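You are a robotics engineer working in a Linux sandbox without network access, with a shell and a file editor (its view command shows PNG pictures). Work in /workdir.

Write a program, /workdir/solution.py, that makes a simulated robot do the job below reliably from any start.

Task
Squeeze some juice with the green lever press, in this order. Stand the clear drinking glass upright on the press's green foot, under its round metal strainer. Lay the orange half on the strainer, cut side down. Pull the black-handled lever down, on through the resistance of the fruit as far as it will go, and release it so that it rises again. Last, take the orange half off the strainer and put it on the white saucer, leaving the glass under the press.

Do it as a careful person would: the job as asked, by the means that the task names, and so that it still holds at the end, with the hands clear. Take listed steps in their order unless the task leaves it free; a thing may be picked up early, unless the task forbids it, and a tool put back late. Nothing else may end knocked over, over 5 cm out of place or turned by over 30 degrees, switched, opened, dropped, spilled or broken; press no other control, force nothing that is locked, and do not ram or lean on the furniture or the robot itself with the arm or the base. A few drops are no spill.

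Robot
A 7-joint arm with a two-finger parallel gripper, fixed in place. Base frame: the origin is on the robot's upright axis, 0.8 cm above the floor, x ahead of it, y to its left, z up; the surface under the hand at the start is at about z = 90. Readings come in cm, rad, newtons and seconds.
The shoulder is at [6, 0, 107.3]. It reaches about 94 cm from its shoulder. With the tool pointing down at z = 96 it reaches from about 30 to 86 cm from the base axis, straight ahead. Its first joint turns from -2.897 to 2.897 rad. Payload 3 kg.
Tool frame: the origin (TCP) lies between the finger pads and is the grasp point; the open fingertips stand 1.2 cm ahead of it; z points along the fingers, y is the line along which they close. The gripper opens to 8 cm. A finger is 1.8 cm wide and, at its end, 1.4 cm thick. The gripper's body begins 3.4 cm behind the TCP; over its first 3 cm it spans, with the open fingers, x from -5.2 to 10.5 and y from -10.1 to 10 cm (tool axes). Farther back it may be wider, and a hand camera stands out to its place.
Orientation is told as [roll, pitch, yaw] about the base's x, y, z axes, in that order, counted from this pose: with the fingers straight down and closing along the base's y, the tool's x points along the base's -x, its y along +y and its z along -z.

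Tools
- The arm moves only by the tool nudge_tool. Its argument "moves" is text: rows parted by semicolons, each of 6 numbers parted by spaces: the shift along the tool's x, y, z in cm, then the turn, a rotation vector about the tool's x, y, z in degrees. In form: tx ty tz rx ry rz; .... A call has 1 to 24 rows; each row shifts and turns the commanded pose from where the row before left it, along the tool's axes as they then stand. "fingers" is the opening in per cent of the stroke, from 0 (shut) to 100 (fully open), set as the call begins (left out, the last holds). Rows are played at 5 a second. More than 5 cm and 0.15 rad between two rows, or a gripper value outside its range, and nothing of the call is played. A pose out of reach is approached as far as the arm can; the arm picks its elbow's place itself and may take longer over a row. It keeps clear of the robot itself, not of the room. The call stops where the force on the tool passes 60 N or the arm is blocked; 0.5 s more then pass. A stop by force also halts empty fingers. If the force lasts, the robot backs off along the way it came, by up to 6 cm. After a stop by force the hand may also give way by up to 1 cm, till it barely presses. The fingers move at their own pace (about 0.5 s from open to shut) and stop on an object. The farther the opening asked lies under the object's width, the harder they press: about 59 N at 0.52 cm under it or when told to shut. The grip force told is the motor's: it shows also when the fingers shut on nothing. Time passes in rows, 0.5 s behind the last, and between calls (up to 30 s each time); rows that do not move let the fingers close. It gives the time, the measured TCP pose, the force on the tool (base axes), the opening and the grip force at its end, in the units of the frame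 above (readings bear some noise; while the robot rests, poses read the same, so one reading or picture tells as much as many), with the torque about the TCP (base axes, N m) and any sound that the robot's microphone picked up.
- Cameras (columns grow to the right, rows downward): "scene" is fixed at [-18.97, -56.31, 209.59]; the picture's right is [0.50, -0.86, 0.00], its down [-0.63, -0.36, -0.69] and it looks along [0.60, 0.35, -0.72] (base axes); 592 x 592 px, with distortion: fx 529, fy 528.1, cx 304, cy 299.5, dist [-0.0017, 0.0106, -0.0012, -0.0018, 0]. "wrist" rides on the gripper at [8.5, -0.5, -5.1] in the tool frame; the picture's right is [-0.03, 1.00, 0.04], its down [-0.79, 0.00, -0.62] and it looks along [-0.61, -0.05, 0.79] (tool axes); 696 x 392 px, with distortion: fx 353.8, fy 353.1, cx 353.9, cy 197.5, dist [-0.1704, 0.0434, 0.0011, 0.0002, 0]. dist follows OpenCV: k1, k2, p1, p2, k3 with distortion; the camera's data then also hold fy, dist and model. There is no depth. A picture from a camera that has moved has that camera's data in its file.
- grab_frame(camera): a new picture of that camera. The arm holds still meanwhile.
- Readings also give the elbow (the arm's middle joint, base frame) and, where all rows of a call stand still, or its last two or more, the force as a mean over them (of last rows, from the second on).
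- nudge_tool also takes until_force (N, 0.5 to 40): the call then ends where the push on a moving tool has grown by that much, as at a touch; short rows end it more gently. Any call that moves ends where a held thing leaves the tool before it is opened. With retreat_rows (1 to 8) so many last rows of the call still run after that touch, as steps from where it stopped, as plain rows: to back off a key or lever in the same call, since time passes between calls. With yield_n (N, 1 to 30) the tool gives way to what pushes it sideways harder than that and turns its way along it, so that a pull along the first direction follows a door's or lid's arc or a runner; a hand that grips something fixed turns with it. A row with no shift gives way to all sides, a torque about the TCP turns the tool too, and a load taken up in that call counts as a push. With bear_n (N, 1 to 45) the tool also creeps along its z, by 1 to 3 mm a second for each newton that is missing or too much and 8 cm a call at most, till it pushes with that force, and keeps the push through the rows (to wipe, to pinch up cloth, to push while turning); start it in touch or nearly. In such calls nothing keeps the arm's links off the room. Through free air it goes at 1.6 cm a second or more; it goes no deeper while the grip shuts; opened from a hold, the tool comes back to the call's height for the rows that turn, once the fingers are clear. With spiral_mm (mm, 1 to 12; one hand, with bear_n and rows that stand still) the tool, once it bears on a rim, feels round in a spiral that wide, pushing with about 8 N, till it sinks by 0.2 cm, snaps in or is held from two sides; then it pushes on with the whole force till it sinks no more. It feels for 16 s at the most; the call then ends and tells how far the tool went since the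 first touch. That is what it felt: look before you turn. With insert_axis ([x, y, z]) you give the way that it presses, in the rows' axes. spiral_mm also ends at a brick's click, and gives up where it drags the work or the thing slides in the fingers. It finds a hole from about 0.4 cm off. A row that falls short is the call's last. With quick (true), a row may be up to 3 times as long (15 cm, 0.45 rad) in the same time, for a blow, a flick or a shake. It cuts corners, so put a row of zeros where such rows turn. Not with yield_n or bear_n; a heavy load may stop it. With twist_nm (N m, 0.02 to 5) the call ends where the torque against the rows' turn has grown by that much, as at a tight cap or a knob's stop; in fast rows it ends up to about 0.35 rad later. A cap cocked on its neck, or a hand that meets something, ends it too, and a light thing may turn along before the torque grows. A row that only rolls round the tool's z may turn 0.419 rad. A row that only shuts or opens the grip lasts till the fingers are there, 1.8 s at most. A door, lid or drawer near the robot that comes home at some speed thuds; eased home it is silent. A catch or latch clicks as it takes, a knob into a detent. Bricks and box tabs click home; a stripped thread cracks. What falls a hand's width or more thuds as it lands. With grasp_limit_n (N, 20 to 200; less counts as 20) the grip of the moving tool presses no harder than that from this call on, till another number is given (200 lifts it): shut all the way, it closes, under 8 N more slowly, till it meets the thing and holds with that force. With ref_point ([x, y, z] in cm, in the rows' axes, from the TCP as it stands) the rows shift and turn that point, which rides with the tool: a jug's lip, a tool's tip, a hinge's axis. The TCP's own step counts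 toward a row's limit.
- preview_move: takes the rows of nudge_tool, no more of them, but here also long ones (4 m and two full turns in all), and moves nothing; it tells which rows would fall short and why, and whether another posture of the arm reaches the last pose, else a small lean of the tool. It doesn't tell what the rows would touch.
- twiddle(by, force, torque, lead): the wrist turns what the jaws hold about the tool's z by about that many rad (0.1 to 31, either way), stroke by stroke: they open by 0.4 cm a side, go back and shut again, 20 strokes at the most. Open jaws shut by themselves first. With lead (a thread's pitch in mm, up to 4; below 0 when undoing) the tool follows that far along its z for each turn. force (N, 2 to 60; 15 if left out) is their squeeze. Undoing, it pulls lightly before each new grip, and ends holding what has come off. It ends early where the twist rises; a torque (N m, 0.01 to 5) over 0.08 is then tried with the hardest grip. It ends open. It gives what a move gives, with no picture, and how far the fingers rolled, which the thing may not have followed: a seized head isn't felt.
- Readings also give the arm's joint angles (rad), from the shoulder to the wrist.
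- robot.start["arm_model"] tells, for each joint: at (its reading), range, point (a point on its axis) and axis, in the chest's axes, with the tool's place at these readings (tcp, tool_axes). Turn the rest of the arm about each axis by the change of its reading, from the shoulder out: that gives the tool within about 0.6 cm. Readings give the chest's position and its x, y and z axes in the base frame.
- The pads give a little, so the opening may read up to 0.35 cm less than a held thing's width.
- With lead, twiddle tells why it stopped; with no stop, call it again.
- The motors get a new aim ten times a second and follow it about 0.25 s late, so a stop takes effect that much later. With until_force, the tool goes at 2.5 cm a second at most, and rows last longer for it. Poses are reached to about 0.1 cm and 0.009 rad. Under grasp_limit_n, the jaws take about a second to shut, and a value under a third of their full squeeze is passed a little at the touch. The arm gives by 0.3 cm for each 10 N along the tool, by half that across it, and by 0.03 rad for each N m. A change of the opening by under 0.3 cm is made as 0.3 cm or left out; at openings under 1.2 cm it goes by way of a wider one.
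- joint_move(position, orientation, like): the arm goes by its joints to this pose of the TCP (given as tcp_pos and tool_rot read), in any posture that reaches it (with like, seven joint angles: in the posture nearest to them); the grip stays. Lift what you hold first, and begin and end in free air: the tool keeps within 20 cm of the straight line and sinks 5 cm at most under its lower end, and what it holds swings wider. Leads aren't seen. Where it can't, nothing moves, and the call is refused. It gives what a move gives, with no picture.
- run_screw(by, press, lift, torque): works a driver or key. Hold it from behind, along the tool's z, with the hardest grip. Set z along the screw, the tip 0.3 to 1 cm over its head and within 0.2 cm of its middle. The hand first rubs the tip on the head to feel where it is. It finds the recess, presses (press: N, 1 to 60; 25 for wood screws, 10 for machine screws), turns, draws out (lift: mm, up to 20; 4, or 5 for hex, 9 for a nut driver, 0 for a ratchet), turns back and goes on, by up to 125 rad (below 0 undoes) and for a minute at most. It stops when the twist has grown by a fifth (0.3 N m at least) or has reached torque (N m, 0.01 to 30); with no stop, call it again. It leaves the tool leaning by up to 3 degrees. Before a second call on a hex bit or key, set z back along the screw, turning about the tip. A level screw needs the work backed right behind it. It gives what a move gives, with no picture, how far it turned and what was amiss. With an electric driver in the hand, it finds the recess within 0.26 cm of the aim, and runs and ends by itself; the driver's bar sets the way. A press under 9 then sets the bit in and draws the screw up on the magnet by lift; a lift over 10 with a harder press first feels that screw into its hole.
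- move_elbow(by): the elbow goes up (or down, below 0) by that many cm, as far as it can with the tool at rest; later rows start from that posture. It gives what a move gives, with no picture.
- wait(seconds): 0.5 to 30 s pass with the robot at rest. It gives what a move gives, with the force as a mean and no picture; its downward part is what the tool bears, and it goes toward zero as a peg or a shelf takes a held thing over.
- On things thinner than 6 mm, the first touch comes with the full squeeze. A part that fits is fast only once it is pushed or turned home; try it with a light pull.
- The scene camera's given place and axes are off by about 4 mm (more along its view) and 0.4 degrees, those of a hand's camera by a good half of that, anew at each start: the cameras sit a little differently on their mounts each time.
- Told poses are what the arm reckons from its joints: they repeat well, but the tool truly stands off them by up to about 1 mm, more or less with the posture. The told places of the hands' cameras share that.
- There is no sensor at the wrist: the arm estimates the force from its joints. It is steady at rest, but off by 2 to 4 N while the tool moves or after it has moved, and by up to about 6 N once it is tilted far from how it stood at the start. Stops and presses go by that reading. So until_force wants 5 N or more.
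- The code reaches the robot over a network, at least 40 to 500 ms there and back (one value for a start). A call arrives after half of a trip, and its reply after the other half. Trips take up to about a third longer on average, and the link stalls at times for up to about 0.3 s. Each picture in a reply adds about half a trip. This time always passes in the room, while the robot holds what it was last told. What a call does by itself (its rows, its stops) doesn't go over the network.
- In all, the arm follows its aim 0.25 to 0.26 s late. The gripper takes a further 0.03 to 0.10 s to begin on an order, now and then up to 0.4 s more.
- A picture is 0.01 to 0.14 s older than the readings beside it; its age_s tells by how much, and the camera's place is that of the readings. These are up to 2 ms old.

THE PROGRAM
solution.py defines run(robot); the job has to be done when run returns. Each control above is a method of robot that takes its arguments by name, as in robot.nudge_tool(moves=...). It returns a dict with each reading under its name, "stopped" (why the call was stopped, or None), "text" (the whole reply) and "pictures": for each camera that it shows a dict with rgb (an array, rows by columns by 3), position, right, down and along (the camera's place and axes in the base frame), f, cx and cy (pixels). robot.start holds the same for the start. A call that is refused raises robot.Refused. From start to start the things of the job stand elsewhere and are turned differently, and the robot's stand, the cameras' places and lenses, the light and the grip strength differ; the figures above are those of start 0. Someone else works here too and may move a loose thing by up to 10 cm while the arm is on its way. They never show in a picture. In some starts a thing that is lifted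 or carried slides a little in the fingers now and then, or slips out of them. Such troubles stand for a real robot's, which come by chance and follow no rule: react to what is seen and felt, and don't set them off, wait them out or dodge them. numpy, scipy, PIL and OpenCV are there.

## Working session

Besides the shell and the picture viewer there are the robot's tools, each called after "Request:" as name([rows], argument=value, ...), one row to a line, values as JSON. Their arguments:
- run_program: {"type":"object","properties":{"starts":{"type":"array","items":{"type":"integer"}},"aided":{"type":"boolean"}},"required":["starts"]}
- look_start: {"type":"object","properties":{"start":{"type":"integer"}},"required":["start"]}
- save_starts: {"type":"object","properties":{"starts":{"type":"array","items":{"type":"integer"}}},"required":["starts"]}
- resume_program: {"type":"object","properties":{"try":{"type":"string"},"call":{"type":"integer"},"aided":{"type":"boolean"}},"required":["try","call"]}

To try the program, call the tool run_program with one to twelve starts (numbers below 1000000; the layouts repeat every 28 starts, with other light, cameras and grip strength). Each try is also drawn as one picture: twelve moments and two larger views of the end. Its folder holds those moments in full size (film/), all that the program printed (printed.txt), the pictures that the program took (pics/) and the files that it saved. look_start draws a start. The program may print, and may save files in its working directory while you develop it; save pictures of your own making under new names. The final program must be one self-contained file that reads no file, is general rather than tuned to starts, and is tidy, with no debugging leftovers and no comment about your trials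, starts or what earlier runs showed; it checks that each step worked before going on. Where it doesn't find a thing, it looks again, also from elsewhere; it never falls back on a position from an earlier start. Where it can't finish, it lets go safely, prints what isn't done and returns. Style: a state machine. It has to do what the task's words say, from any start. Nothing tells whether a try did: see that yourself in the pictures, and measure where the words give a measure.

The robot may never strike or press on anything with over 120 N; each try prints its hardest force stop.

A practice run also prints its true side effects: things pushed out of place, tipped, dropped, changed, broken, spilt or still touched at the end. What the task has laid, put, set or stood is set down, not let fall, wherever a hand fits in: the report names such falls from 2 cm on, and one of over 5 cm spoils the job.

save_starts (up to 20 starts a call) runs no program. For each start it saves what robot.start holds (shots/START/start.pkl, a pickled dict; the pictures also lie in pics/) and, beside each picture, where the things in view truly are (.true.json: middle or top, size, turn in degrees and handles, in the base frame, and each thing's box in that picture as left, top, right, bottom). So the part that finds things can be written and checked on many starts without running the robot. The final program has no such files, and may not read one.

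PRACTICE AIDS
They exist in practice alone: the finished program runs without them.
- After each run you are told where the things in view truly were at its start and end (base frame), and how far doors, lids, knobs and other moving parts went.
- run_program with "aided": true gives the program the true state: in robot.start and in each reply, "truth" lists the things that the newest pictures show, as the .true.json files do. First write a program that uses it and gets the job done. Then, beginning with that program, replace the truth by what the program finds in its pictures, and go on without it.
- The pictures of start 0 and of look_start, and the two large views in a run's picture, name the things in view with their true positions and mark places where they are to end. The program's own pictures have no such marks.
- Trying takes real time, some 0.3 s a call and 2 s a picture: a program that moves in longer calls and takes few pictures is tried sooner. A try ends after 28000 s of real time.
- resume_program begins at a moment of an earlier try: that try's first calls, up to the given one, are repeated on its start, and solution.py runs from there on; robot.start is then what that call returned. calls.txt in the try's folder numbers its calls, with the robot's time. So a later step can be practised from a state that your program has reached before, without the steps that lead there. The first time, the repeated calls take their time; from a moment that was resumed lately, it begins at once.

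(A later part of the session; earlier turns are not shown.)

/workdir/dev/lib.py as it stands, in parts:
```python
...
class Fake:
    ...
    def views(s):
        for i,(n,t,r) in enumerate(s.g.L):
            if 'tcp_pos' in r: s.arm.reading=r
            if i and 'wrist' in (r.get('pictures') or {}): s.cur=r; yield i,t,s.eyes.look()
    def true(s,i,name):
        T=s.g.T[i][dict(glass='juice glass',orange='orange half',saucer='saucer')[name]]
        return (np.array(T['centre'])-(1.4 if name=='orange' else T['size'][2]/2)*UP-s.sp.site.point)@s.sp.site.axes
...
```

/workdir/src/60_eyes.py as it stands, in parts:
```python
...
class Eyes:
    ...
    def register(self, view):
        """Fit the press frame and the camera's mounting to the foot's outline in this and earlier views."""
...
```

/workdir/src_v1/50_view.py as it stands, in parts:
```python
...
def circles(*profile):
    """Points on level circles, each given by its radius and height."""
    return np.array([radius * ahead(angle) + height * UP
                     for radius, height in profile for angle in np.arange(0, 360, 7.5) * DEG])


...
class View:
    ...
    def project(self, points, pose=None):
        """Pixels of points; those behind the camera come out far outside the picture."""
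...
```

```bash
cd /workdir && python3 dev/digest.py runs/016* | cut -c1-220 | head -120; cat dev/spy.py
```

```text
016_start10 LOAD_ORANGE   STOP nudge_tool 124.2 stopped: the held thing left the tool (forced) [0.8, 2.2, 0.8] | LOAD_ORANGE SOUND 124.2 thud, thud | LOAD_ORANGE LOAD_ORANGE: stopped: the held thing left the tool (forced
016_start28 SURVEY[22] orange sh 0.9 e 0.63 | TAKE_GLASS[29] glass sh 0.69 e 0.07 | LOAD_ORANGE   STOP nudge_tool 123.3 stopped: the held thing left the tool (forced) [-0.8, -1.1, -0.2] | LOAD_ORANGE SOUND 123.3 thud, th
016_start29 pull F [ 1. -9. 43.] angle 64.8 | SERVE_ORANGE   STOP nudge_tool 261.7 stopped: the held thing left the tool (forced) [-0.3, -2.3, 1.0] | SERVE_ORANGE SERVE_ORANGE: stopped: the held thing left the tool (forc
016_start30 pull F [ 1. -1. 43.] angle 66.3 | SERVE_ORANGE   STOP nudge_tool 275.2 stopped: the held thing left the tool (forced) [0.2, 2.6, 1.2] | SERVE_ORANGE SERVE_ORANGE: stopped: the held thing left the tool (forced
016_start31 SURVEY[21] glass sh 1.0 e 12.59 | TAKE_GLASS[27] glass sh 0.0 e 0 | TAKE_GLASS TAKE_GLASS: the glass is not to be seen where it was | SURVEY[53] glass sh 0.99 e 12.59 | TAKE_GLASS[58] glass sh 0.64 e 40.9 mov
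016_start32 pull F [-4. -1. 44.] angle 65.7 | SERVE_ORANGE   STOP nudge_tool 363.0 stopped: the held thing left the tool (forced) [-0.3, 0.7, 0.0] | SERVE_ORANGE SERVE_ORANGE: stopped: the held thing left the tool (force


import pickle, sys, time, random
EXP={}
class Spy:
    def __init__(s, robot):
        s.r=robot; s.start=robot.start; s.Refused=robot.Refused; s.T={}; s.log=[]; s.tag=''; s.note(robot.start,'start')
    def note(s,r,name):
        s.T.update({a['name']:a for a in r.get('truth') or []})
        s.log.append((name,s.tag,r))
        if r['stopped']: print('   STOP',name,r.get('time_s'),r['stopped'][:75],r.get('ft_force'))
        if r.get('heard'): print('   SOUND',r.get('time_s'),r['heard'])
    def sabotage(s,kw):
        rows=kw['moves'].split(';')
        if len(rows)<EXP['row']: EXP['row']-=len(rows); return s.r.nudge_tool(**kw)
        EXP['drop']=None; s.r.nudge_tool(**dict(kw,moves=';'.join(rows[:EXP['row']]))); s.r.nudge_tool(moves='0 0 0 0 0 0',fingers=100)
        r=dict(s.r.nudge_tool(moves='0 0 0 0 0 0',fingers=0)); r['stopped']='stopped: the held thing left the tool (forced)'; return r
    def __getattr__(s,n):
        def f(**kw):
            try: r=s.sabotage(kw) if n=='nudge_tool' and EXP.get('drop')==s.tag and 'fingers' not in kw else getattr(s.r,n)(**kw)
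            except s.Refused as e: print('   REFUSED',n,e); s.log.append((n,s.tag,{'refused':str(e)})); raise
            s.note(r,n); return r
        return f

def run(robot):
    np.set_printoptions(suppress=True,precision=2,linewidth=200)
    robot=Spy(robot); out=sys.stdout; sys.stdout=open('out.txt','w',buffering=1)
    job=Job(robot)
    def true(name):
        T=robot.T.get(dict(glass='juice glass',orange='orange half',saucer='saucer')[name])
        if T: return (np.array(T['centre'])-(1.4 if name=='orange' else T['size'][2]/2)*UP-job.space.site.point)@job.space.site.axes
    def wrap_state(n):
        f=getattr(job,n)
        def g():
            robot.tag=n; print(f"[{len(robot.log)}] {job.arm.reading['time_s']:.0f}s {n.upper()} tcp {job.arm.pose.point} h {heading_of(job.arm.pose)/DEG:.0f} w {job.arm.opening} F {job.arm.force.round(0)}"+(' angle %.1f'%(lever_angle(job.arm.pose)/DEG) if job.hook else '')); return f()
        setattr(job,n,g)
    for st in State:
        if hasattr(job,st.name.lower()): wrap_state(st.name.lower())
    def after(obj,n,say):
        f=getattr(obj,n)
        def g(*a,**k):
            r=f(*a,**k); print(f'   [{len(robot.log)-1}]',n,*say(r,*a)); return r
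        setattr(obj,n,g)
    sg=job.eyes.sightings; last=[]
    def sightings(n,v):
        r=list(sg(n,v)); last.append(max([round(float(x[0]),2) for x in r],default=0)); return r
    job.eyes.sightings=sightings
    def found(r,n,*v):
        o=[n,list(last)]; last.clear()
        if r: o.append(job.things[n].base)
        if true(n) is not None: o+=['err',job.things[n].base-true(n)] if r else ['MISSED true',true(n)]
        return o
    after(job.eyes,'find',found)
    after(job.eyes,'measure_glass',lambda r,v:[np.array(job.eyes.sizes.get('glass',0))*[2,1],robot.T.get('juice glass',{}).get('size'),'traces',len(job.eyes.foot_traces),'site',job.space.site.point+STRAINER_TOP*UP-robot.T.get('press strainer',{}).get('top',0),'mount',job.eyes.mount_error[:3]])
    after(job.eyes,'sees_glass_walls',lambda r:[r,np.array(getattr(job.eyes,'dbg',0))])
    after(job.eyes,'sees_juice',lambda r,v:[r]); after(job.eyes,'sees_lever_up',lambda r:[r])
    after(job.arm,'touch',lambda r,p:[r,job.arm.pose.point-p.point,job.arm.force.round(0),*([true(job.hold.name),robot.T['juice glass']['tilt']] if job.hold and robot.T else [])])
    after(job,'grasp',lambda r,n,g,f:[n,'tilt %.0f'%(g.tilt/DEG),job.arm.opening,job.arm.reading['gripper_force'],true(n)])
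    try: job.run()
    finally:
        pickle.dump(robot.log,open('log.pkl','wb')); sys.stdout=out
        print(''.join(l for l in open('out.txt') if l[0] not in ' [' and not l.startswith('DBG'))[-600:])
```

```bash
cd /workdir && cat src/50_view.py src/40_routes.py; cat dev/lib.py
```

```text
# ---------------------------------------------------------------- pictures

def circles(*profile):
    """Points on level circles, each given by its radius and height."""
    return np.array([radius * ahead(angle) + height * UP
                     for radius, height in profile for angle in np.arange(0, 360, 7.5) * DEG])


def lattice(*ranges):
    return np.array(list(product(*ranges)), float)


FOOT_SHAPE = lattice(*(np.array([(FOOT_FRONT, FOOT_BACK), (-FOOT_SIDE, FOOT_SIDE), (0, FOOT_TOP)]) + [0.07, -0.07]))
COLUMN_SHAPE = lattice((8, 13), (-2.4, 2.4), (FOOT_TOP, 28))
STRAINER_SHAPE = circles((0.6, 15.7), (STRAINER_RADIUS, STRAINER_TOP - 0.8), (STRAINER_RADIUS, STRAINER_TOP + 1))
ORANGE_SHAPE = circles((ORANGE_RADIUS, 0.2), (3.55, 1.2), (2.9, 2.45), (1.2, ORANGE_HEIGHT))
SAUCER_SHAPE = circles((SAUCER_RADIUS, SAUCER_HEIGHT))

Trace = namedtuple("Trace", "points normals pixels")


class View:
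    """A picture, with its camera's pose; hidden are convex shapes that block the sight."""

    def __init__(self, picture, pose, hidden=()):
        self.picture, self.pose = picture, pose
        rgb = cv2.GaussianBlur(np.float32(picture["rgb"]), (0, 0), 0.6)
        red, green, blue = np.moveaxis(np.log(rgb + 10), 2, 0)
        self.brightness = (red + green + blue) / 3
        self.greenness = 2 * green - red - blue
        self.green_edge = (rgb[..., 1] - rgb[..., 0]) / rgb.mean()
        self.redness = red - green
        self.paleness = blue - red / 2
        self.blocked = np.zeros_like(red)
        for shape in hidden:
            cv2.fillConvexPoly(self.blocked, cv2.convexHull(np.int32(self.project(shape))), np.nan)

    def project(self, points, pose=None):
        """Pixels of points; those behind the camera come out far outside the picture."""
        pose, lens = pose or self.pose, self.picture
        x, y, z = np.moveaxis((points - pose.point) @ pose.axes, -1, 0)
        z = np.maximum(z, 0.55 * np.hypot(x, y) + 1e-6)
        x, y = x / z, y / z
        k1, k2, p1, p2, k3 = lens["dist"]
        square = x * x + y * y
        gain = 1 + square * (k1 + square * (k2 + square * k3)) + 2 * (p1 * y + p2 * x)
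        return np.stack([lens["f"] * (x * gain + p2 * square) + lens["cx"],
                         lens["fy"] * (y * gain + p1 * square) + lens["cy"]], -1)

    def sample(self, image, pixels):
        """An image's values at a table of pixels; NaN where they are out of sight."""
        return cv2.remap(image + self.blocked, np.float32(pixels), None, cv2.INTER_LINEAR, borderValue=np.nan)

    def shows(self, points):
        return np.isfinite(self.sample(self.brightness, self.project(points)[None])[0])

    def scale(self, point):
        """Pixels to a cm at a point."""
        return self.picture["f"] / np.linalg.norm(point - self.pose.point)

    def outline(self, shape, count):
        """Evenly spaced points on a convex shape's outline, and their outward normals in the picture."""
        rays = shape - self.pose.point
        rays = Rotation.align_vectors([UP], [rays.mean(0)])[0].apply(rays)
        corners = cv2.convexHull(np.float32(rays[:, :2] / rays[:, 2:]), returnPoints=False)[:, 0]
        loop = shape[np.append(corners, corners[0])]
        way = np.append(0, np.linalg.norm(np.diff(loop, axis=0), axis=1).cumsum())
        stations = (np.arange(count)[:, None] + [0.5, 0.51]) * way[-1] / count
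        points = np.stack([np.interp(stations, way, column) for column in loop.T], -1)
        along = np.diff(self.project(points), axis=1)[:, 0]
        return points[:, 0], along[:, ::-1] * [1, -1] / (np.linalg.norm(along, axis=1, keepdims=True) + 1e-9)

    def trace(self, image, shape, reach, line=False, count=80):
        """Where a shape's outline shows, up to reach from its place, and how much of it is in sight.

        The outline is a drop of the image's values going outward, or else a dark line.
        """
        points, normals = self.outline(shape, count)
        scale = self.scale(shape.mean(0))
        blur = max(1.0, 0.08 * scale)
        offsets = np.arange(-reach * scale - 3 * blur, reach * scale + 3 * blur, 0.25)
        pixels = self.project(points)[:, None] + offsets[:, None] * normals[:, None]
        profiles = self.sample(image, pixels)
        seen = np.isfinite(profiles).all(1)
        order = 2 if line else 1
        response = gaussian_filter1d(np.nan_to_num(profiles), 4 * blur, order=order) * (-4 * blur) ** order
        response[:, abs(offsets) > reach * scale] = 0
        found = seen & (response.max(1) > 0.02)
        return Trace(points[found], normals[found], pixels[found, response[found].argmax(1)]), seen.sum()

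    def misses(self, trace, points=None, pose=None):
        """How many pixels outside the traced outline its points lie."""
        pixels = self.project(trace.points if points is None else points, pose)
        return ((pixels - trace.pixels) * trace.normals).sum(1)

    def fit(self, image, shape, base, reaches, line=False, leeway=(0.15, 0.005)):
        """Fit a shape that stands near base: its base, size factor, and the share of outline that fits.

        The leeway tells how freely its height and its size factor may change.
        """
        def misses(guess):
            return self.misses(trace, base + guess[:3] + (1 + guess[3]) * spokes) / tolerance

        def errors(guess):
            miss = misses(guess)
            return np.append(miss / np.sqrt(1 + miss ** 2), guess[2:] / leeway)

        change, tolerance = np.zeros(4), 0.7 + 0.04 * self.scale(base + shape.mean(0))
        for reach in reaches:
            trace, seen = self.trace(image, base + change[:3] + (1 + change[3]) * shape, reach, line)
            if len(trace.points) < 20:
                return base, 1.0, 0.0
            spokes = (trace.points - base - change[:3]) / (1 + change[3])
            change = min((change + [*shift, 0, 0] for shift in reach * lattice(*[np.linspace(-1, 1, 13)] * 2)),
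                         key=lambda guess: np.minimum(abs(misses(guess)), 3).sum())
            change = least_squares(errors, change, x_scale=[1, 1, 1, 0.2]).x
        return base + change[:3], 1 + change[3], (abs(misses(change)) < 1.5).sum() / max(seen, 50)

    def rings(self, image, area, height, radii, cell, line=False, count=3):
        """The likeliest level rings over an area at a height, as pairs of centre and radius."""
        x, y = np.meshgrid(*(np.arange(low - radii[-1], high + radii[-1], cell) for low, high in area))
        points = np.stack([x, y, np.full_like(x, height)], -1)
        plan = self.sample(image, self.project(points))
        seen = cv2.erode(np.uint8(np.isfinite(plan)), np.ones((7, 7)))
        plan = np.nan_to_num(plan)
        if line:
            plan = cv2.morphologyEx(plan, cv2.MORPH_BLACKHAT, cv2.getStructuringElement(cv2.MORPH_ELLIPSE, (7, 7)))
            xx, xy, yy = (gaussian_filter(plan, 1.2, order) for order in ((0, 2), (1, 1), (2, 0)))
            directions = yy - xx - 2j * xy
        else:
            directions = -gaussian_filter(plan, 1.0, (0, 1)) - 1j * gaussian_filter(plan, 1.0, (1, 0))
        directions *= seen / (abs(directions) + 0.015)
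        steps = np.arange(-int(radii[-1] / cell) - 2, int(radii[-1] / cell) + 3)
        offsets = steps + 1j * steps[:, None]
        scores = []
        for radius in radii:
            weights = np.exp(-(abs(offsets) - radius / cell) ** 2)
            kernel = weights / weights.sum() * np.exp(1j * np.angle(offsets) * (2 if line else 1))
            scores.append(sum(cv2.filter2D(part(directions), -1, part(kernel), borderType=cv2.BORDER_CONSTANT)
                              for part in (np.real, np.imag)))
        score, size, found = np.max(scores, 0), np.argmax(scores, 0), []
        for _ in range(count):
            best = np.unravel_index(score.argmax(), score.shape)
            found.append((points[best], radii[size[best]]))
            score[np.hypot(x - x[best], y - y[best]) < radii[0]] = -1
        return found


def find_press(view):
    """The press frame, roughly, from the green parts in a view with a base-frame pose; or None."""
    green = np.clip((view.greenness - np.median(view.greenness) - 0.12) / 0.15, 0, 1) * (view.green_edge > 0.02)

    def overlap(site):
        drawing = np.zeros(green.shape, np.uint8)
        for shape, colour in ((FOOT_SHAPE, 1), (COLUMN_SHAPE, 1), (STRAINER_SHAPE[::4], 0)):
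            pixels = view.project(site[:3] + shape @ turn_about(2, site[3]).T)
            cv2.fillConvexPoly(drawing, cv2.convexHull(np.int32(pixels + 0.5)), colour)
        around = cv2.dilate(drawing, np.ones((15, 15))) - drawing
        return cv2.mean(green, drawing)[0] - cv2.mean(green, around)[0]

    def climb(site):
        score = overlap(site)
        for step in (3.0, 1.5, 0.7, 0.3):
            while True:
                trials = site + step * np.kron([[1], [-1]], [[1, 0, 0, 0], [0, 1, 0, 0], [0, 0, 0, 3 * DEG]])
                scores = [overlap(trial) for trial in trials]
                if max(scores) <= score:
                    break
                site, score = trials[np.argmax(scores)], max(scores)
        return score, site

    places = lattice(np.arange(-50, 110, 2.5), np.arange(-110, 110, 2.5), [COUNTER_LEVEL])
    patch = circles((4, FOOT_TOP), (7, FOOT_TOP), (10, FOOT_TOP))[::3]
    place = places[np.nansum(view.sample(green, view.project(places[:, None] + patch)), 1).argmax()]
    facing = np.arctan2(place[1], place[0])
    score, site = max((climb(np.append(place, facing + turn * DEG)) for turn in range(-75, 76, 30)),
                      key=lambda result: result[0])
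    return Pose(site[:3], turn_about(2, site[3])) if score > 0.55 else None


# ---------------------------------------------------------------- ways to take and put things

Grip = namedtuple("Grip", "tilt height setback")
Hook = namedtuple("Hook", "top_roll facing")

ORANGE_GRIP = Grip(23 * DEG, 2.1, 0.0)
HOOK_RADIUS, HOOK_DEPTH = HANDLE_END - 1.8, 2.0

# How far in front of the spout the glass is set down to change the grip, and in the end.
STAGING_DISTANCE, FINAL_DISTANCE = 6.6, 0.6
CARRY_HEIGHT = 2.1

# Stations of the tool before it grips: so far back and up from the grip, maybe at another tilt.
ABOVE_GLASS = ((7, 15, 10 * DEG), (1.5, 7.5, 10 * DEG), (3, 4.5), (3.5, 1), (0, 0))
SLANT_TO_GLASS = ((11, 15, 22 * DEG), (5.5, 9.5, 22 * DEG), (4.5, 4.5), (3.5, 1), (0, 0))
BESIDE_GLASS = ((17, 18, 18 * DEG), (12, 13, 22 * DEG), (9, 5), (4.5, 0.7), (0, 0))
FAR_BESIDE_GLASS = ((21, 21, 18 * DEG), (17, 16, 22 * DEG), (14, 3), (4.5, 0.3), (0, 0))
ABOVE_COUNTER = ((8, 13), (3.5, 6.5), (0.5, 2.8), (0, 0))
ABOVE_STRAINER = ((12, 9.5), (3.5, 6.5), (0.5, 2.8), (0, 0))
ONTO_STRAINER = ((12, 5), (3.5, 4.5), (0.5, 2.8), (0, 0))

# Where the hand looks over the counter from: x, y, z, heading and tilt in degrees.
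SURVEY_STATIONS = ((-22, 2, 38, 0, -15), (-13, 16, 31, -30, 5), (-21, -25, 37, 10, -15), (-13, -16, 29, 45, 8))
SPARE_STATIONS = ((-10, -18, 33, 0, -8), (-24, -36, 35, 0, -18), (-25, -12, 33, 0, -20), (-23, 16, 33, 0, -18),
                  (-6, 18, 33, 0, -5))


def grip_pose(grip, base, heading, back=0.0, up=0.0, tilt=None):
    """The tool that grips a thing standing at base, or stands back and up from there."""
    point = base - (grip.setback + back) * ahead(heading) + (grip.height + up) * UP
    return tool_pose(point, heading, grip.tilt if tilt is None else tilt)


def approach(grip, base, heading, stations):
    return [grip_pose(grip, base, heading, *station) for station in stations]


def heading_of(pose):
    return np.arctan2(-pose.axes[0, 1], pose.axes[1, 1])


def headings(limit):
    return np.arange(-limit, limit + 1, 10) * DEG


def before_spout(distance, heading):
    return FOOT_TOP * UP - distance * ahead(heading)


def load_balls(grip, thing):
    """Balls in the tool frame that cover a gripped thing."""
    tool = grip_pose(grip, np.zeros(3), 0.0)
    centres = [(thing.radius - 1.0) * ahead(angle) + height * UP
               for angle in np.arange(8) * 45 * DEG for height in np.arange(1.0, thing.height - 1, 3.6)]
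    return [(*((centre - tool.point) @ tool.axes), 1.0) for centre in centres]


def glass_grip(glass, tilt):
    """The deepest grip across the glass that leaves its rim clear of the palm."""
    setback = np.sin(tilt) * np.clip(glass.radius - 2.55, 0.7, 1.15)
    depth = (PALM_DEPTH - 0.4 - (glass.radius - setback) * np.sin(tilt)) / np.cos(tilt)
    return Grip(tilt, glass.height - np.clip(depth, 1.0, 2.5), setback)


def flat_glass_grip(glass, camera_ball):
    """The flattest grip, to fit under the strainer, that keeps the hand camera off the ground."""
    x, _, z, radius = camera_ball
    for tilt in np.arange(64, 44, -1) * DEG:
        grip = glass_grip(glass, tilt)
        if grip.height - x * np.sin(tilt) - z * np.cos(tilt) - radius > 1.1:
            break
    return grip


def slide(grip, start, heading):
    """Poses that lift the glass just off the foot and take it under the spout."""
    return [shifted(start, 0.6 * UP), grip_pose(grip, before_spout(FINAL_DISTANCE, heading), heading, up=0.6)]


def detours(start, end, random, count, rise):
    """Pairs of poses to pass between two poses, from the straight way to wide swings, with their costs."""
    turn = wrap(heading_of(end) - heading_of(start))
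    for spread in np.linspace(0, 1, count):
        swing = spread * np.append(random.normal((-4, 0), 8), random.uniform(0, rise))
        yield [Pose(start.point + part * (end.point - start.point) + swing + random.normal(0, (4, 4, 0)) * spread,
                    turn_about(2, part * turn + random.normal(0, 0.4) * spread) @ start.axes)
               for part in np.sort(random.uniform(size=2))], 2 * swing[2] / rise


def hook_pose(hook, angle, back=0.0):
    """The tool with the handle between its palm and its pads, at an angle of the lever.

    The hand rolls round the handle on the way: a finger draws it from the side at the top, and the
    palm bears on it from above at the bottom, so the pull never depends on friction.
    """
    outward = lever_point(angle, 1.0) - PIVOT
    side = np.array([0.0, 1.0, 0.0])
    roll = hook.top_roll * np.clip(1 - angle / (54 * DEG), 0, 1)
    x, z = hook.facing * outward, np.cos(roll) * np.cross(outward, side) + np.sin(roll) * side
    return Pose(lever_point(angle, HOOK_RADIUS) + (HOOK_DEPTH - back) * z, np.column_stack([x, np.cross(z, x), z]))


def lever_angle(pose):
    """The angle of the lever whose handle lies against the palm of the tool at a pose."""
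    arm = pose.point - (PALM_DEPTH - HANDLE_RADIUS) * pose.axes[:, 2] - PIVOT
    return LEVER_TRAVEL - np.arctan2(arm[2], -arm[0])
import sys,glob,time; sys.path.insert(0,'/workdir/dev')
import logs, meas, pickle
from logs import Log, tile
exec(''.join(open(f).read() for f in sorted(glob.glob('/workdir/src/*.py'))))
np.set_printoptions(suppress=True,precision=2,linewidth=200)
yaw=lambda p:np.arctan2(p.axes[1,0],p.axes[0,0])
class Fake:
    def __init__(s,run):
        s.g=Log(run); s.start=s.g.L[0][2]; st=s.start
        s.sp=Space(st['arm_model']['range'],relative(reading_pose(st),picture_pose(st['pictures']['wrist'])))
        s.arm=Arm(s,s.sp); s.eyes=Eyes(s,s.arm); p=st['pictures']['scene']; r=find_press(View(p,picture_pose(p))); s.sp.site=r[0] if not isinstance(r,Pose) else r
    def grab_frame(s,camera): return s.cur
    def views(s):
        for i,(n,t,r) in enumerate(s.g.L):
            if 'tcp_pos' in r: s.arm.reading=r
            if i and 'wrist' in (r.get('pictures') or {}): s.cur=r; yield i,t,s.eyes.look()
    def true(s,i,name):
        T=s.g.T[i][dict(glass='juice glass',orange='orange half',saucer='saucer')[name]]
        return (np.array(T['centre'])-(1.4 if name=='orange' else T['size'][2]/2)*UP-s.sp.site.point)@s.sp.site.axes
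RUNS=[r.split('/')[-1] for r in sorted(glob.glob('/workdir/runs/008*')+glob.glob('/workdir/runs/009*')+glob.glob('/workdir/runs/010*'))]
```

```bash
cd /workdir && ls runs | grep 016; grep -v "^   \[.*touch" runs/016_start31/out.txt | cut -c1-230 | head -50
```

```text
016_start10
016_start28
016_start29
016_start30
016_start31
016_start32
[1] 0s FIND_PRESS tcp [ 57.28  -2.27 130.54] h -0 w 8.0 F [0. 0. 0.]
[1] 0s SURVEY tcp [-16.35 -54.21  40.54] h -39 w 8.0 F [0. 0. 0.]
   [21] measure_glass [0 0] [6.8, 6.5, 10.4] traces 4 site [-0.23 -0.09 -0.28] mount [ 0.09 -0.18 -0.34]
   [21] measure_glass [ 6.89 10.44] [6.8, 6.5, 10.4] traces 4 site [-0.23 -0.09 -0.28] mount [ 0.09 -0.18 -0.34]
   [21] measure_glass [ 6.85 10.54] [6.8, 6.5, 10.4] traces 4 site [-0.23 -0.09 -0.28] mount [ 0.09 -0.18 -0.34]
   [21] measure_glass [ 6.85 10.54] [6.8, 6.5, 10.4] traces 4 site [-0.23 -0.09 -0.28] mount [ 0.09 -0.18 -0.34]
   [21] find glass [0.96, 1.0, 0.95, 0.68] [ -6.48 -22.61   0.  ] err [12.59 12.45 -0.28]
   [21] find saucer [1.0, 1.0, 0, 1.0] [ 1.72 17.59  0.  ] err [-0.41 -0.48 -0.33]
   [21] find orange [0.97, 0, 1.0, 0.95] [-20.75  20.25   0.  ] err [-0.21  0.46 -0.28]
[22] 26s TAKE_GLASS tcp [-13.03 -16.29  28.83] h 45 w 8.0 F [ 0. -0.  1.]
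   [27] measure_glass [ 6.85 10.54] [6.8, 6.5, 10.4] traces 4 site [-0.23 -0.09 -0.28] mount [ 0.09 -0.18 -0.34]
   [27] find glass [0] MISSED true [-19.07 -35.06   0.28]
TAKE_GLASS: the glass is not to be seen where it was
[29] 40s RECOVER tcp [-11.23 -28.31  23.9 ] h 50 w 8.0 F [-0. -1.  1.]
[32] 46s SURVEY tcp [-15.76 -33.74  36.93] h 50 w 8.0 F [ 1. -1.  0.]
   [53] measure_glass [ 6.85 10.52] [6.8, 6.5, 10.4] traces 4 site [-0.23 -0.09 -0.28] mount [ 0.09 -0.18 -0.34]
   [53] measure_glass [ 6.85 10.52] [6.8, 6.5, 10.4] traces 4 site [-0.23 -0.09 -0.28] mount [ 0.09 -0.18 -0.34]
   [53] measure_glass [ 6.84 10.56] [6.8, 6.5, 10.4] traces 4 site [-0.23 -0.09 -0.28] mount [ 0.09 -0.18 -0.34]
   [53] measure_glass [ 6.84 10.56] [6.8, 6.5, 10.4] traces 4 site [-0.23 -0.09 -0.28] mount [ 0.09 -0.18 -0.34]
   [53] find glass [0.97, 0.99, 0.94, 0] [ -6.48 -22.6    0.  ] err [12.59 12.46 -0.28]
   [53] find saucer [1.0, 1.0, 0.74, 1.0] [ 1.71 17.6   0.  ] err [-0.42 -0.47 -0.33]
   [53] find orange [1.0, 0, 0.99, 0.95] [-20.74  20.24   0.  ] err [-0.2   0.45 -0.28]
[54] 72s TAKE_GLASS tcp [-13.01 -15.99  29.03] h 45 w 8.0 F [-1.  0.  1.]
   [58] measure_glass [ 6.84 10.56] [6.8, 6.5, 10.4] traces 4 site [-0.23 -0.09 -0.28] mount [ 0.09 -0.18 -0.34]
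   [58] find glass [0.64] [ 21.83 -28.04   0.  ] err [40.9   7.02 -0.28]
TAKE_GLASS: the hand cannot get at the glass
[60] 86s RECOVER tcp [-11.32 -28.28  23.86] h 50 w 8.0 F [-1.  0.  1.]
[63] 93s SURVEY tcp [-15.87 -33.62  36.87] h 50 w 8.0 F [-0.  1. -1.]
   [86] measure_glass [ 6.85 10.54] [6.8, 6.5, 10.4] traces 4 site [-0.23 -0.09 -0.28] mount [ 0.09 -0.18 -0.34]
   [86] measure_glass [ 6.85 10.54] [6.8, 6.5, 10.4] traces 4 site [-0.23 -0.09 -0.28] mount [ 0.09 -0.18 -0.34]
   [86] measure_glass [ 6.84 10.56] [6.8, 6.5, 10.4] traces 4 site [-0.23 -0.09 -0.28] mount [ 0.09 -0.18 -0.34]
   [86] measure_glass [ 6.84 10.56] [6.8, 6.5, 10.4] traces 4 site [-0.23 -0.09 -0.28] mount [ 0.09 -0.18 -0.34]
   [86] find glass [0.97, 1.0, 0.95, 0] [ -6.5  -22.62   0.  ] err [12.57 12.44 -0.28]
   [86] find saucer [1.0, 1.0, 0.76, 1.0] [ 1.72 17.57  0.  ] err [-0.42 -0.51 -0.33]
   [86] find orange [1.0, 0, 1.0, 0.95] [-20.73  20.27   0.  ] err [-0.18  0.48 -0.28]
[87] 121s TAKE_GLASS tcp [-13.01 -16.02  28.97] h 45 w 8.0 F [-1. -1.  1.]
   [91] measure_glass [ 6.84 10.56] [6.8, 6.5, 10.4] traces 4 site [-0.23 -0.09 -0.28] mount [ 0.09 -0.18 -0.34]
   [91] find glass [0.56] [ 21.82 -27.94   0.  ] err [40.89  7.12 -0.28]
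TAKE_GLASS: the hand cannot get at the glass
[93] 135s RECOVER tcp [-11.27 -28.34  23.91] h 50 w 8.0 F [0. 1. 1.]
[96] 141s SURVEY tcp [-15.8  -33.75  36.85] h 50 w 8.0 F [1. 0. 1.]
   [116] measure_glass [ 6.84 10.56] [6.8, 6.5, 10.4] traces 4 site [-0.23 -0.09 -0.28] mount [ 0.09 -0.18 -0.34]
   [116] measure_glass [ 6.85 10.56] [6.8, 6.5, 10.4] traces 4 site [-0.23 -0.09 -0.28] mount [ 0.09 -0.18 -0.34]
   [116] measure_glass [ 6.84 10.56] [6.8, 6.5, 10.4] traces 4 site [-0.23 -0.09 -0.28] mount [ 0.09 -0.18 -0.34]
   [116] measure_glass [ 6.84 10.56] [6.8, 6.5, 10.4] traces 4 site [-0.23 -0.09 -0.28] mount [ 0.09 -0.18 -0.34]
   [116] find glass [0.93, 1.0, 0.95, 0.58] [ -6.55 -22.63   0.  ] err [12.53 12.43 -0.28]
   [116] find saucer [1.0, 1.0, 0.76, 1.0] [ 1.71 17.56  0.  ] err [-0.42 -0.51 -0.33]
   [116] find orange [1.0, 0, 1.0, 0.96] [-20.73  20.24   0.  ] err [-0.19  0.45 -0.28]
[117] 167s TAKE_GLASS tcp [-13.01 -16.04  29.04] h 45 w 8.0 F [-0. -1.  0.]
   [122] measure_glass [ 6.84 10.56] [6.8, 6.5, 10.4] traces 4 site [-0.23 -0.09 -0.28] mount [ 0.09 -0.18 -0.34]
```

```bash
cd /workdir && grep -n "measure_glass\|find glass\|^[A-Z]" runs/016_start32/out.txt | cut -c1-200 | tail -42
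```

```text
93:   [339] measure_glass [ 6.91 11.4 ] [6.9, 6.6, 10.0] traces 4 site [-0.09  0.03 -0.03] mount [ 0.17  0.03 -0.19]
94:   [339] find glass [1.0, 0.79, 0.91, 0.76] [-21.94   3.75   0.  ] err [-21.6    4.42  -1.53]
97:   [344] measure_glass [ 6.91 11.4 ] [6.9, 6.6, 10.0] traces 4 site [-0.09  0.03 -0.03] mount [ 0.17  0.03 -0.19]
98:   [344] find glass [1.0, 0.79, 0.91, 0.76, 0.74] [-21.94   3.75   0.  ] err [-21.6    4.42  -1.53]
101:   [349] measure_glass [ 6.91 11.4 ] [6.9, 6.6, 10.0] traces 4 site [-0.09  0.03 -0.03] mount [ 0.17  0.03 -0.19]
102:   [349] find glass [1.0, 0.79, 0.91, 0.76, 0.74, 0] [-21.94   3.75   0.  ] err [-21.6    4.42  -1.53]
105:   [355] measure_glass [ 6.91 11.4 ] [6.9, 6.6, 10.0] traces 4 site [-0.09  0.03 -0.03] mount [ 0.17  0.03 -0.19]
106:   [355] find glass [1.0, 0.79, 0.91, 0.76, 0.74, 0, 0.85] [-23.24   0.86   0.  ] err [-22.9    1.54  -1.53]
110:TAKE_GLASS: the hand cannot stand the glass on the foot
113:   [377] measure_glass [ 6.91 11.4 ] [6.9, 6.6, 10.0] traces 4 site [-0.09  0.03 -0.03] mount [ 0.17  0.03 -0.19]
114:   [377] measure_glass [ 6.92 11.38] [6.9, 6.6, 10.0] traces 4 site [-0.09  0.03 -0.03] mount [ 0.17  0.03 -0.19]
115:   [377] measure_glass [ 6.92 11.38] [6.9, 6.6, 10.0] traces 4 site [-0.09  0.03 -0.03] mount [ 0.17  0.03 -0.19]
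116:   [377] measure_glass [ 6.91 11.4 ] [6.9, 6.6, 10.0] traces 4 site [-0.09  0.03 -0.03] mount [ 0.17  0.03 -0.19]
117:   [377] find glass [1.0, 0.84, 0.93, 0.79] [-21.69   3.73   0.  ] err [-21.35   4.4   -1.53]
120:   [382] measure_glass [ 6.92 11.4 ] [6.9, 6.6, 10.0] traces 4 site [-0.09  0.03 -0.03] mount [ 0.17  0.03 -0.19]
121:   [382] find glass [1.0, 0.82, 0.93, 0.79, 0.96] [-1.04 -1.17  1.4 ] err [-0.7  -0.5  -0.13]
126:TAKE_ORANGE: the orange is not to be seen where it was
129:   [415] measure_glass [ 6.91 11.4 ] [6.9, 6.6, 10.0] traces 4 site [-0.09  0.03 -0.03] mount [ 0.17  0.03 -0.19]
130:   [415] measure_glass [ 6.92 11.4 ] [6.9, 6.6, 10.0] traces 4 site [-0.09  0.03 -0.03] mount [ 0.17  0.03 -0.19]
131:   [415] measure_glass [ 6.92 11.4 ] [6.9, 6.6, 10.0] traces 4 site [-0.09  0.03 -0.03] mount [ 0.17  0.03 -0.19]
132:   [415] measure_glass [ 6.91 11.4 ] [6.9, 6.6, 10.0] traces 4 site [-0.09  0.03 -0.03] mount [ 0.17  0.03 -0.19]
133:   [415] find glass [1.0, 0.88, 0.88, 0.78] [-21.96   3.74   0.  ] err [-21.62   4.41  -1.53]
137:TAKE_GLASS: the hand cannot stand the glass on the foot
140:   [442] measure_glass [ 6.92 11.38] [6.9, 6.6, 10.0] traces 4 site [-0.09  0.03 -0.03] mount [ 0.17  0.03 -0.19]
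141:   [442] measure_glass [ 6.92 11.38] [6.9, 6.6, 10.0] traces 4 site [-0.09  0.03 -0.03] mount [ 0.17  0.03 -0.19]
142:   [442] measure_glass [ 6.92 11.38] [6.9, 6.6, 10.0] traces 4 site [-0.09  0.03 -0.03] mount [ 0.17  0.03 -0.19]
143:   [442] measure_glass [ 6.92 11.38] [6.9, 6.6, 10.0] traces 4 site [-0.09  0.03 -0.03] mount [ 0.17  0.03 -0.19]
144:   [442] find glass [1.0, 0.69, 0.95, 0.86] [-21.61  -1.4    0.  ] err [-21.26  -0.73  -1.53]
148:TAKE_GLASS: the hand cannot stand the glass on the foot
151:   [466] measure_glass [ 6.92 11.38] [6.9, 6.6, 10.0] traces 4 site [-0.09  0.03 -0.03] mount [ 0.17  0.03 -0.19]
152:   [466] measure_glass [ 6.92 11.38] [6.9, 6.6, 10.0] traces 4 site [-0.09  0.03 -0.03] mount [ 0.17  0.03 -0.19]
153:   [466] measure_glass [ 6.92 11.38] [6.9, 6.6, 10.0] traces 4 site [-0.09  0.03 -0.03] mount [ 0.17  0.03 -0.19]
154:   [466] measure_glass [ 6.92 11.38] [6.9, 6.6, 10.0] traces 4 site [-0.09  0.03 -0.03] mount [ 0.17  0.03 -0.19]
155:   [466] find glass [1.0, 0.76, 0.95, 0.57] [-21.86  -1.69   0.  ] err [-21.52  -1.01  -1.53]
159:TAKE_GLASS: the hand cannot stand the glass on the foot
162:   [494] measure_glass [ 6.92 11.38] [6.9, 6.6, 10.0] traces 4 site [-0.09  0.03 -0.03] mount [ 0.17  0.03 -0.19]
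163:   [494] measure_glass [ 6.92 11.38] [6.9, 6.6, 10.0] traces 4 site [-0.09  0.03 -0.03] mount [ 0.17  0.03 -0.19]
164:   [494] measure_glass [ 6.92 11.38] [6.9, 6.6, 10.0] traces 4 site [-0.09  0.03 -0.03] mount [ 0.17  0.03 -0.19]
165:   [494] measure_glass [ 6.92 11.38] [6.9, 6.6, 10.0] traces 4 site [-0.09  0.03 -0.03] mount [ 0.17  0.03 -0.19]
166:   [494] find glass [1.0, 0.82, 0.96, 0.64] [-21.61  -1.44   0.  ] err [-21.27  -0.76  -1.53]
170:TAKE_GLASS: the hand cannot stand the glass on the foot
172:Not done: standing the glass under the strainer; putting the orange half on the saucer.
```

```bash
cd /workdir && cat dev/logs.py | head -40; cat > dev/t1.py <<'E'
from lib import *
f=Fake('016_start31'); ims=[]
for i,t,v in f.views():
    if i>28: break
    if len(f.eyes.foot_traces)<4: f.eyes.register(v)
    im=v.picture['rgb'].copy()
    for b,c in (([-6.48,-22.61,0],(255,0,0)),(f.true(21,'glass'),(0,255,0))):
        for p in v.project(np.array(b)+circles((3.4,10.4))[::3]): cv2.circle(im,(int(p[0]),int(p[1])),1,c,-1)
    ims.append(im)
ims.append(cv2.resize(f.start['pictures']['scene']['rgb'][100:492,:],(696,392)))
im=np.vstack([np.hstack(ims[i:i+2]) for i in (0,2,4)]); cv2.imwrite('/workdir/v/a.png',im[...,::-1])
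E
cd dev && python3 t1.py
```

```text
import pickle, numpy as np, cv2, sys, os
sys.path.insert(0,'/workdir/dev')
from meas import *
from scipy.spatial.transform import Rotation
np.set_printoptions(suppress=True,precision=2,linewidth=200)
def Rz(a): return np.array([[np.cos(a),-np.sin(a),0],[np.sin(a),np.cos(a),0],[0,0,1]])
class Log:
    def __init__(s,run):
        s.L=pickle.load(open(f'/workdir/runs/{run}/log.pkl','rb'))
        T={a['name']:a for a in s.L[0][2]['truth']}
        p=T['press strainer']; s.P=np.array(p['top'])-[0,0,21.5]; s.a=np.radians(p['yaw']+180); s.R=Rz(s.a)
        s.T=[]; cur={}
        for n,t,r in s.L:
            cur=dict(cur); cur.update({a['name']:a for a in r.get('truth') or []}); s.T.append(cur)
    def loc(s,p): return (np.array(p)-s.P)@s.R
    def pics(s):
        for i,(n,t,r) in enumerate(s.L):
            for cam,c in (r.get('pictures') or {}).items():
                c={k:(np.array(v) if isinstance(v,list) else v) for k,v in c.items()}
                yield i,t,cam,local(c,s.P,s.a)
```

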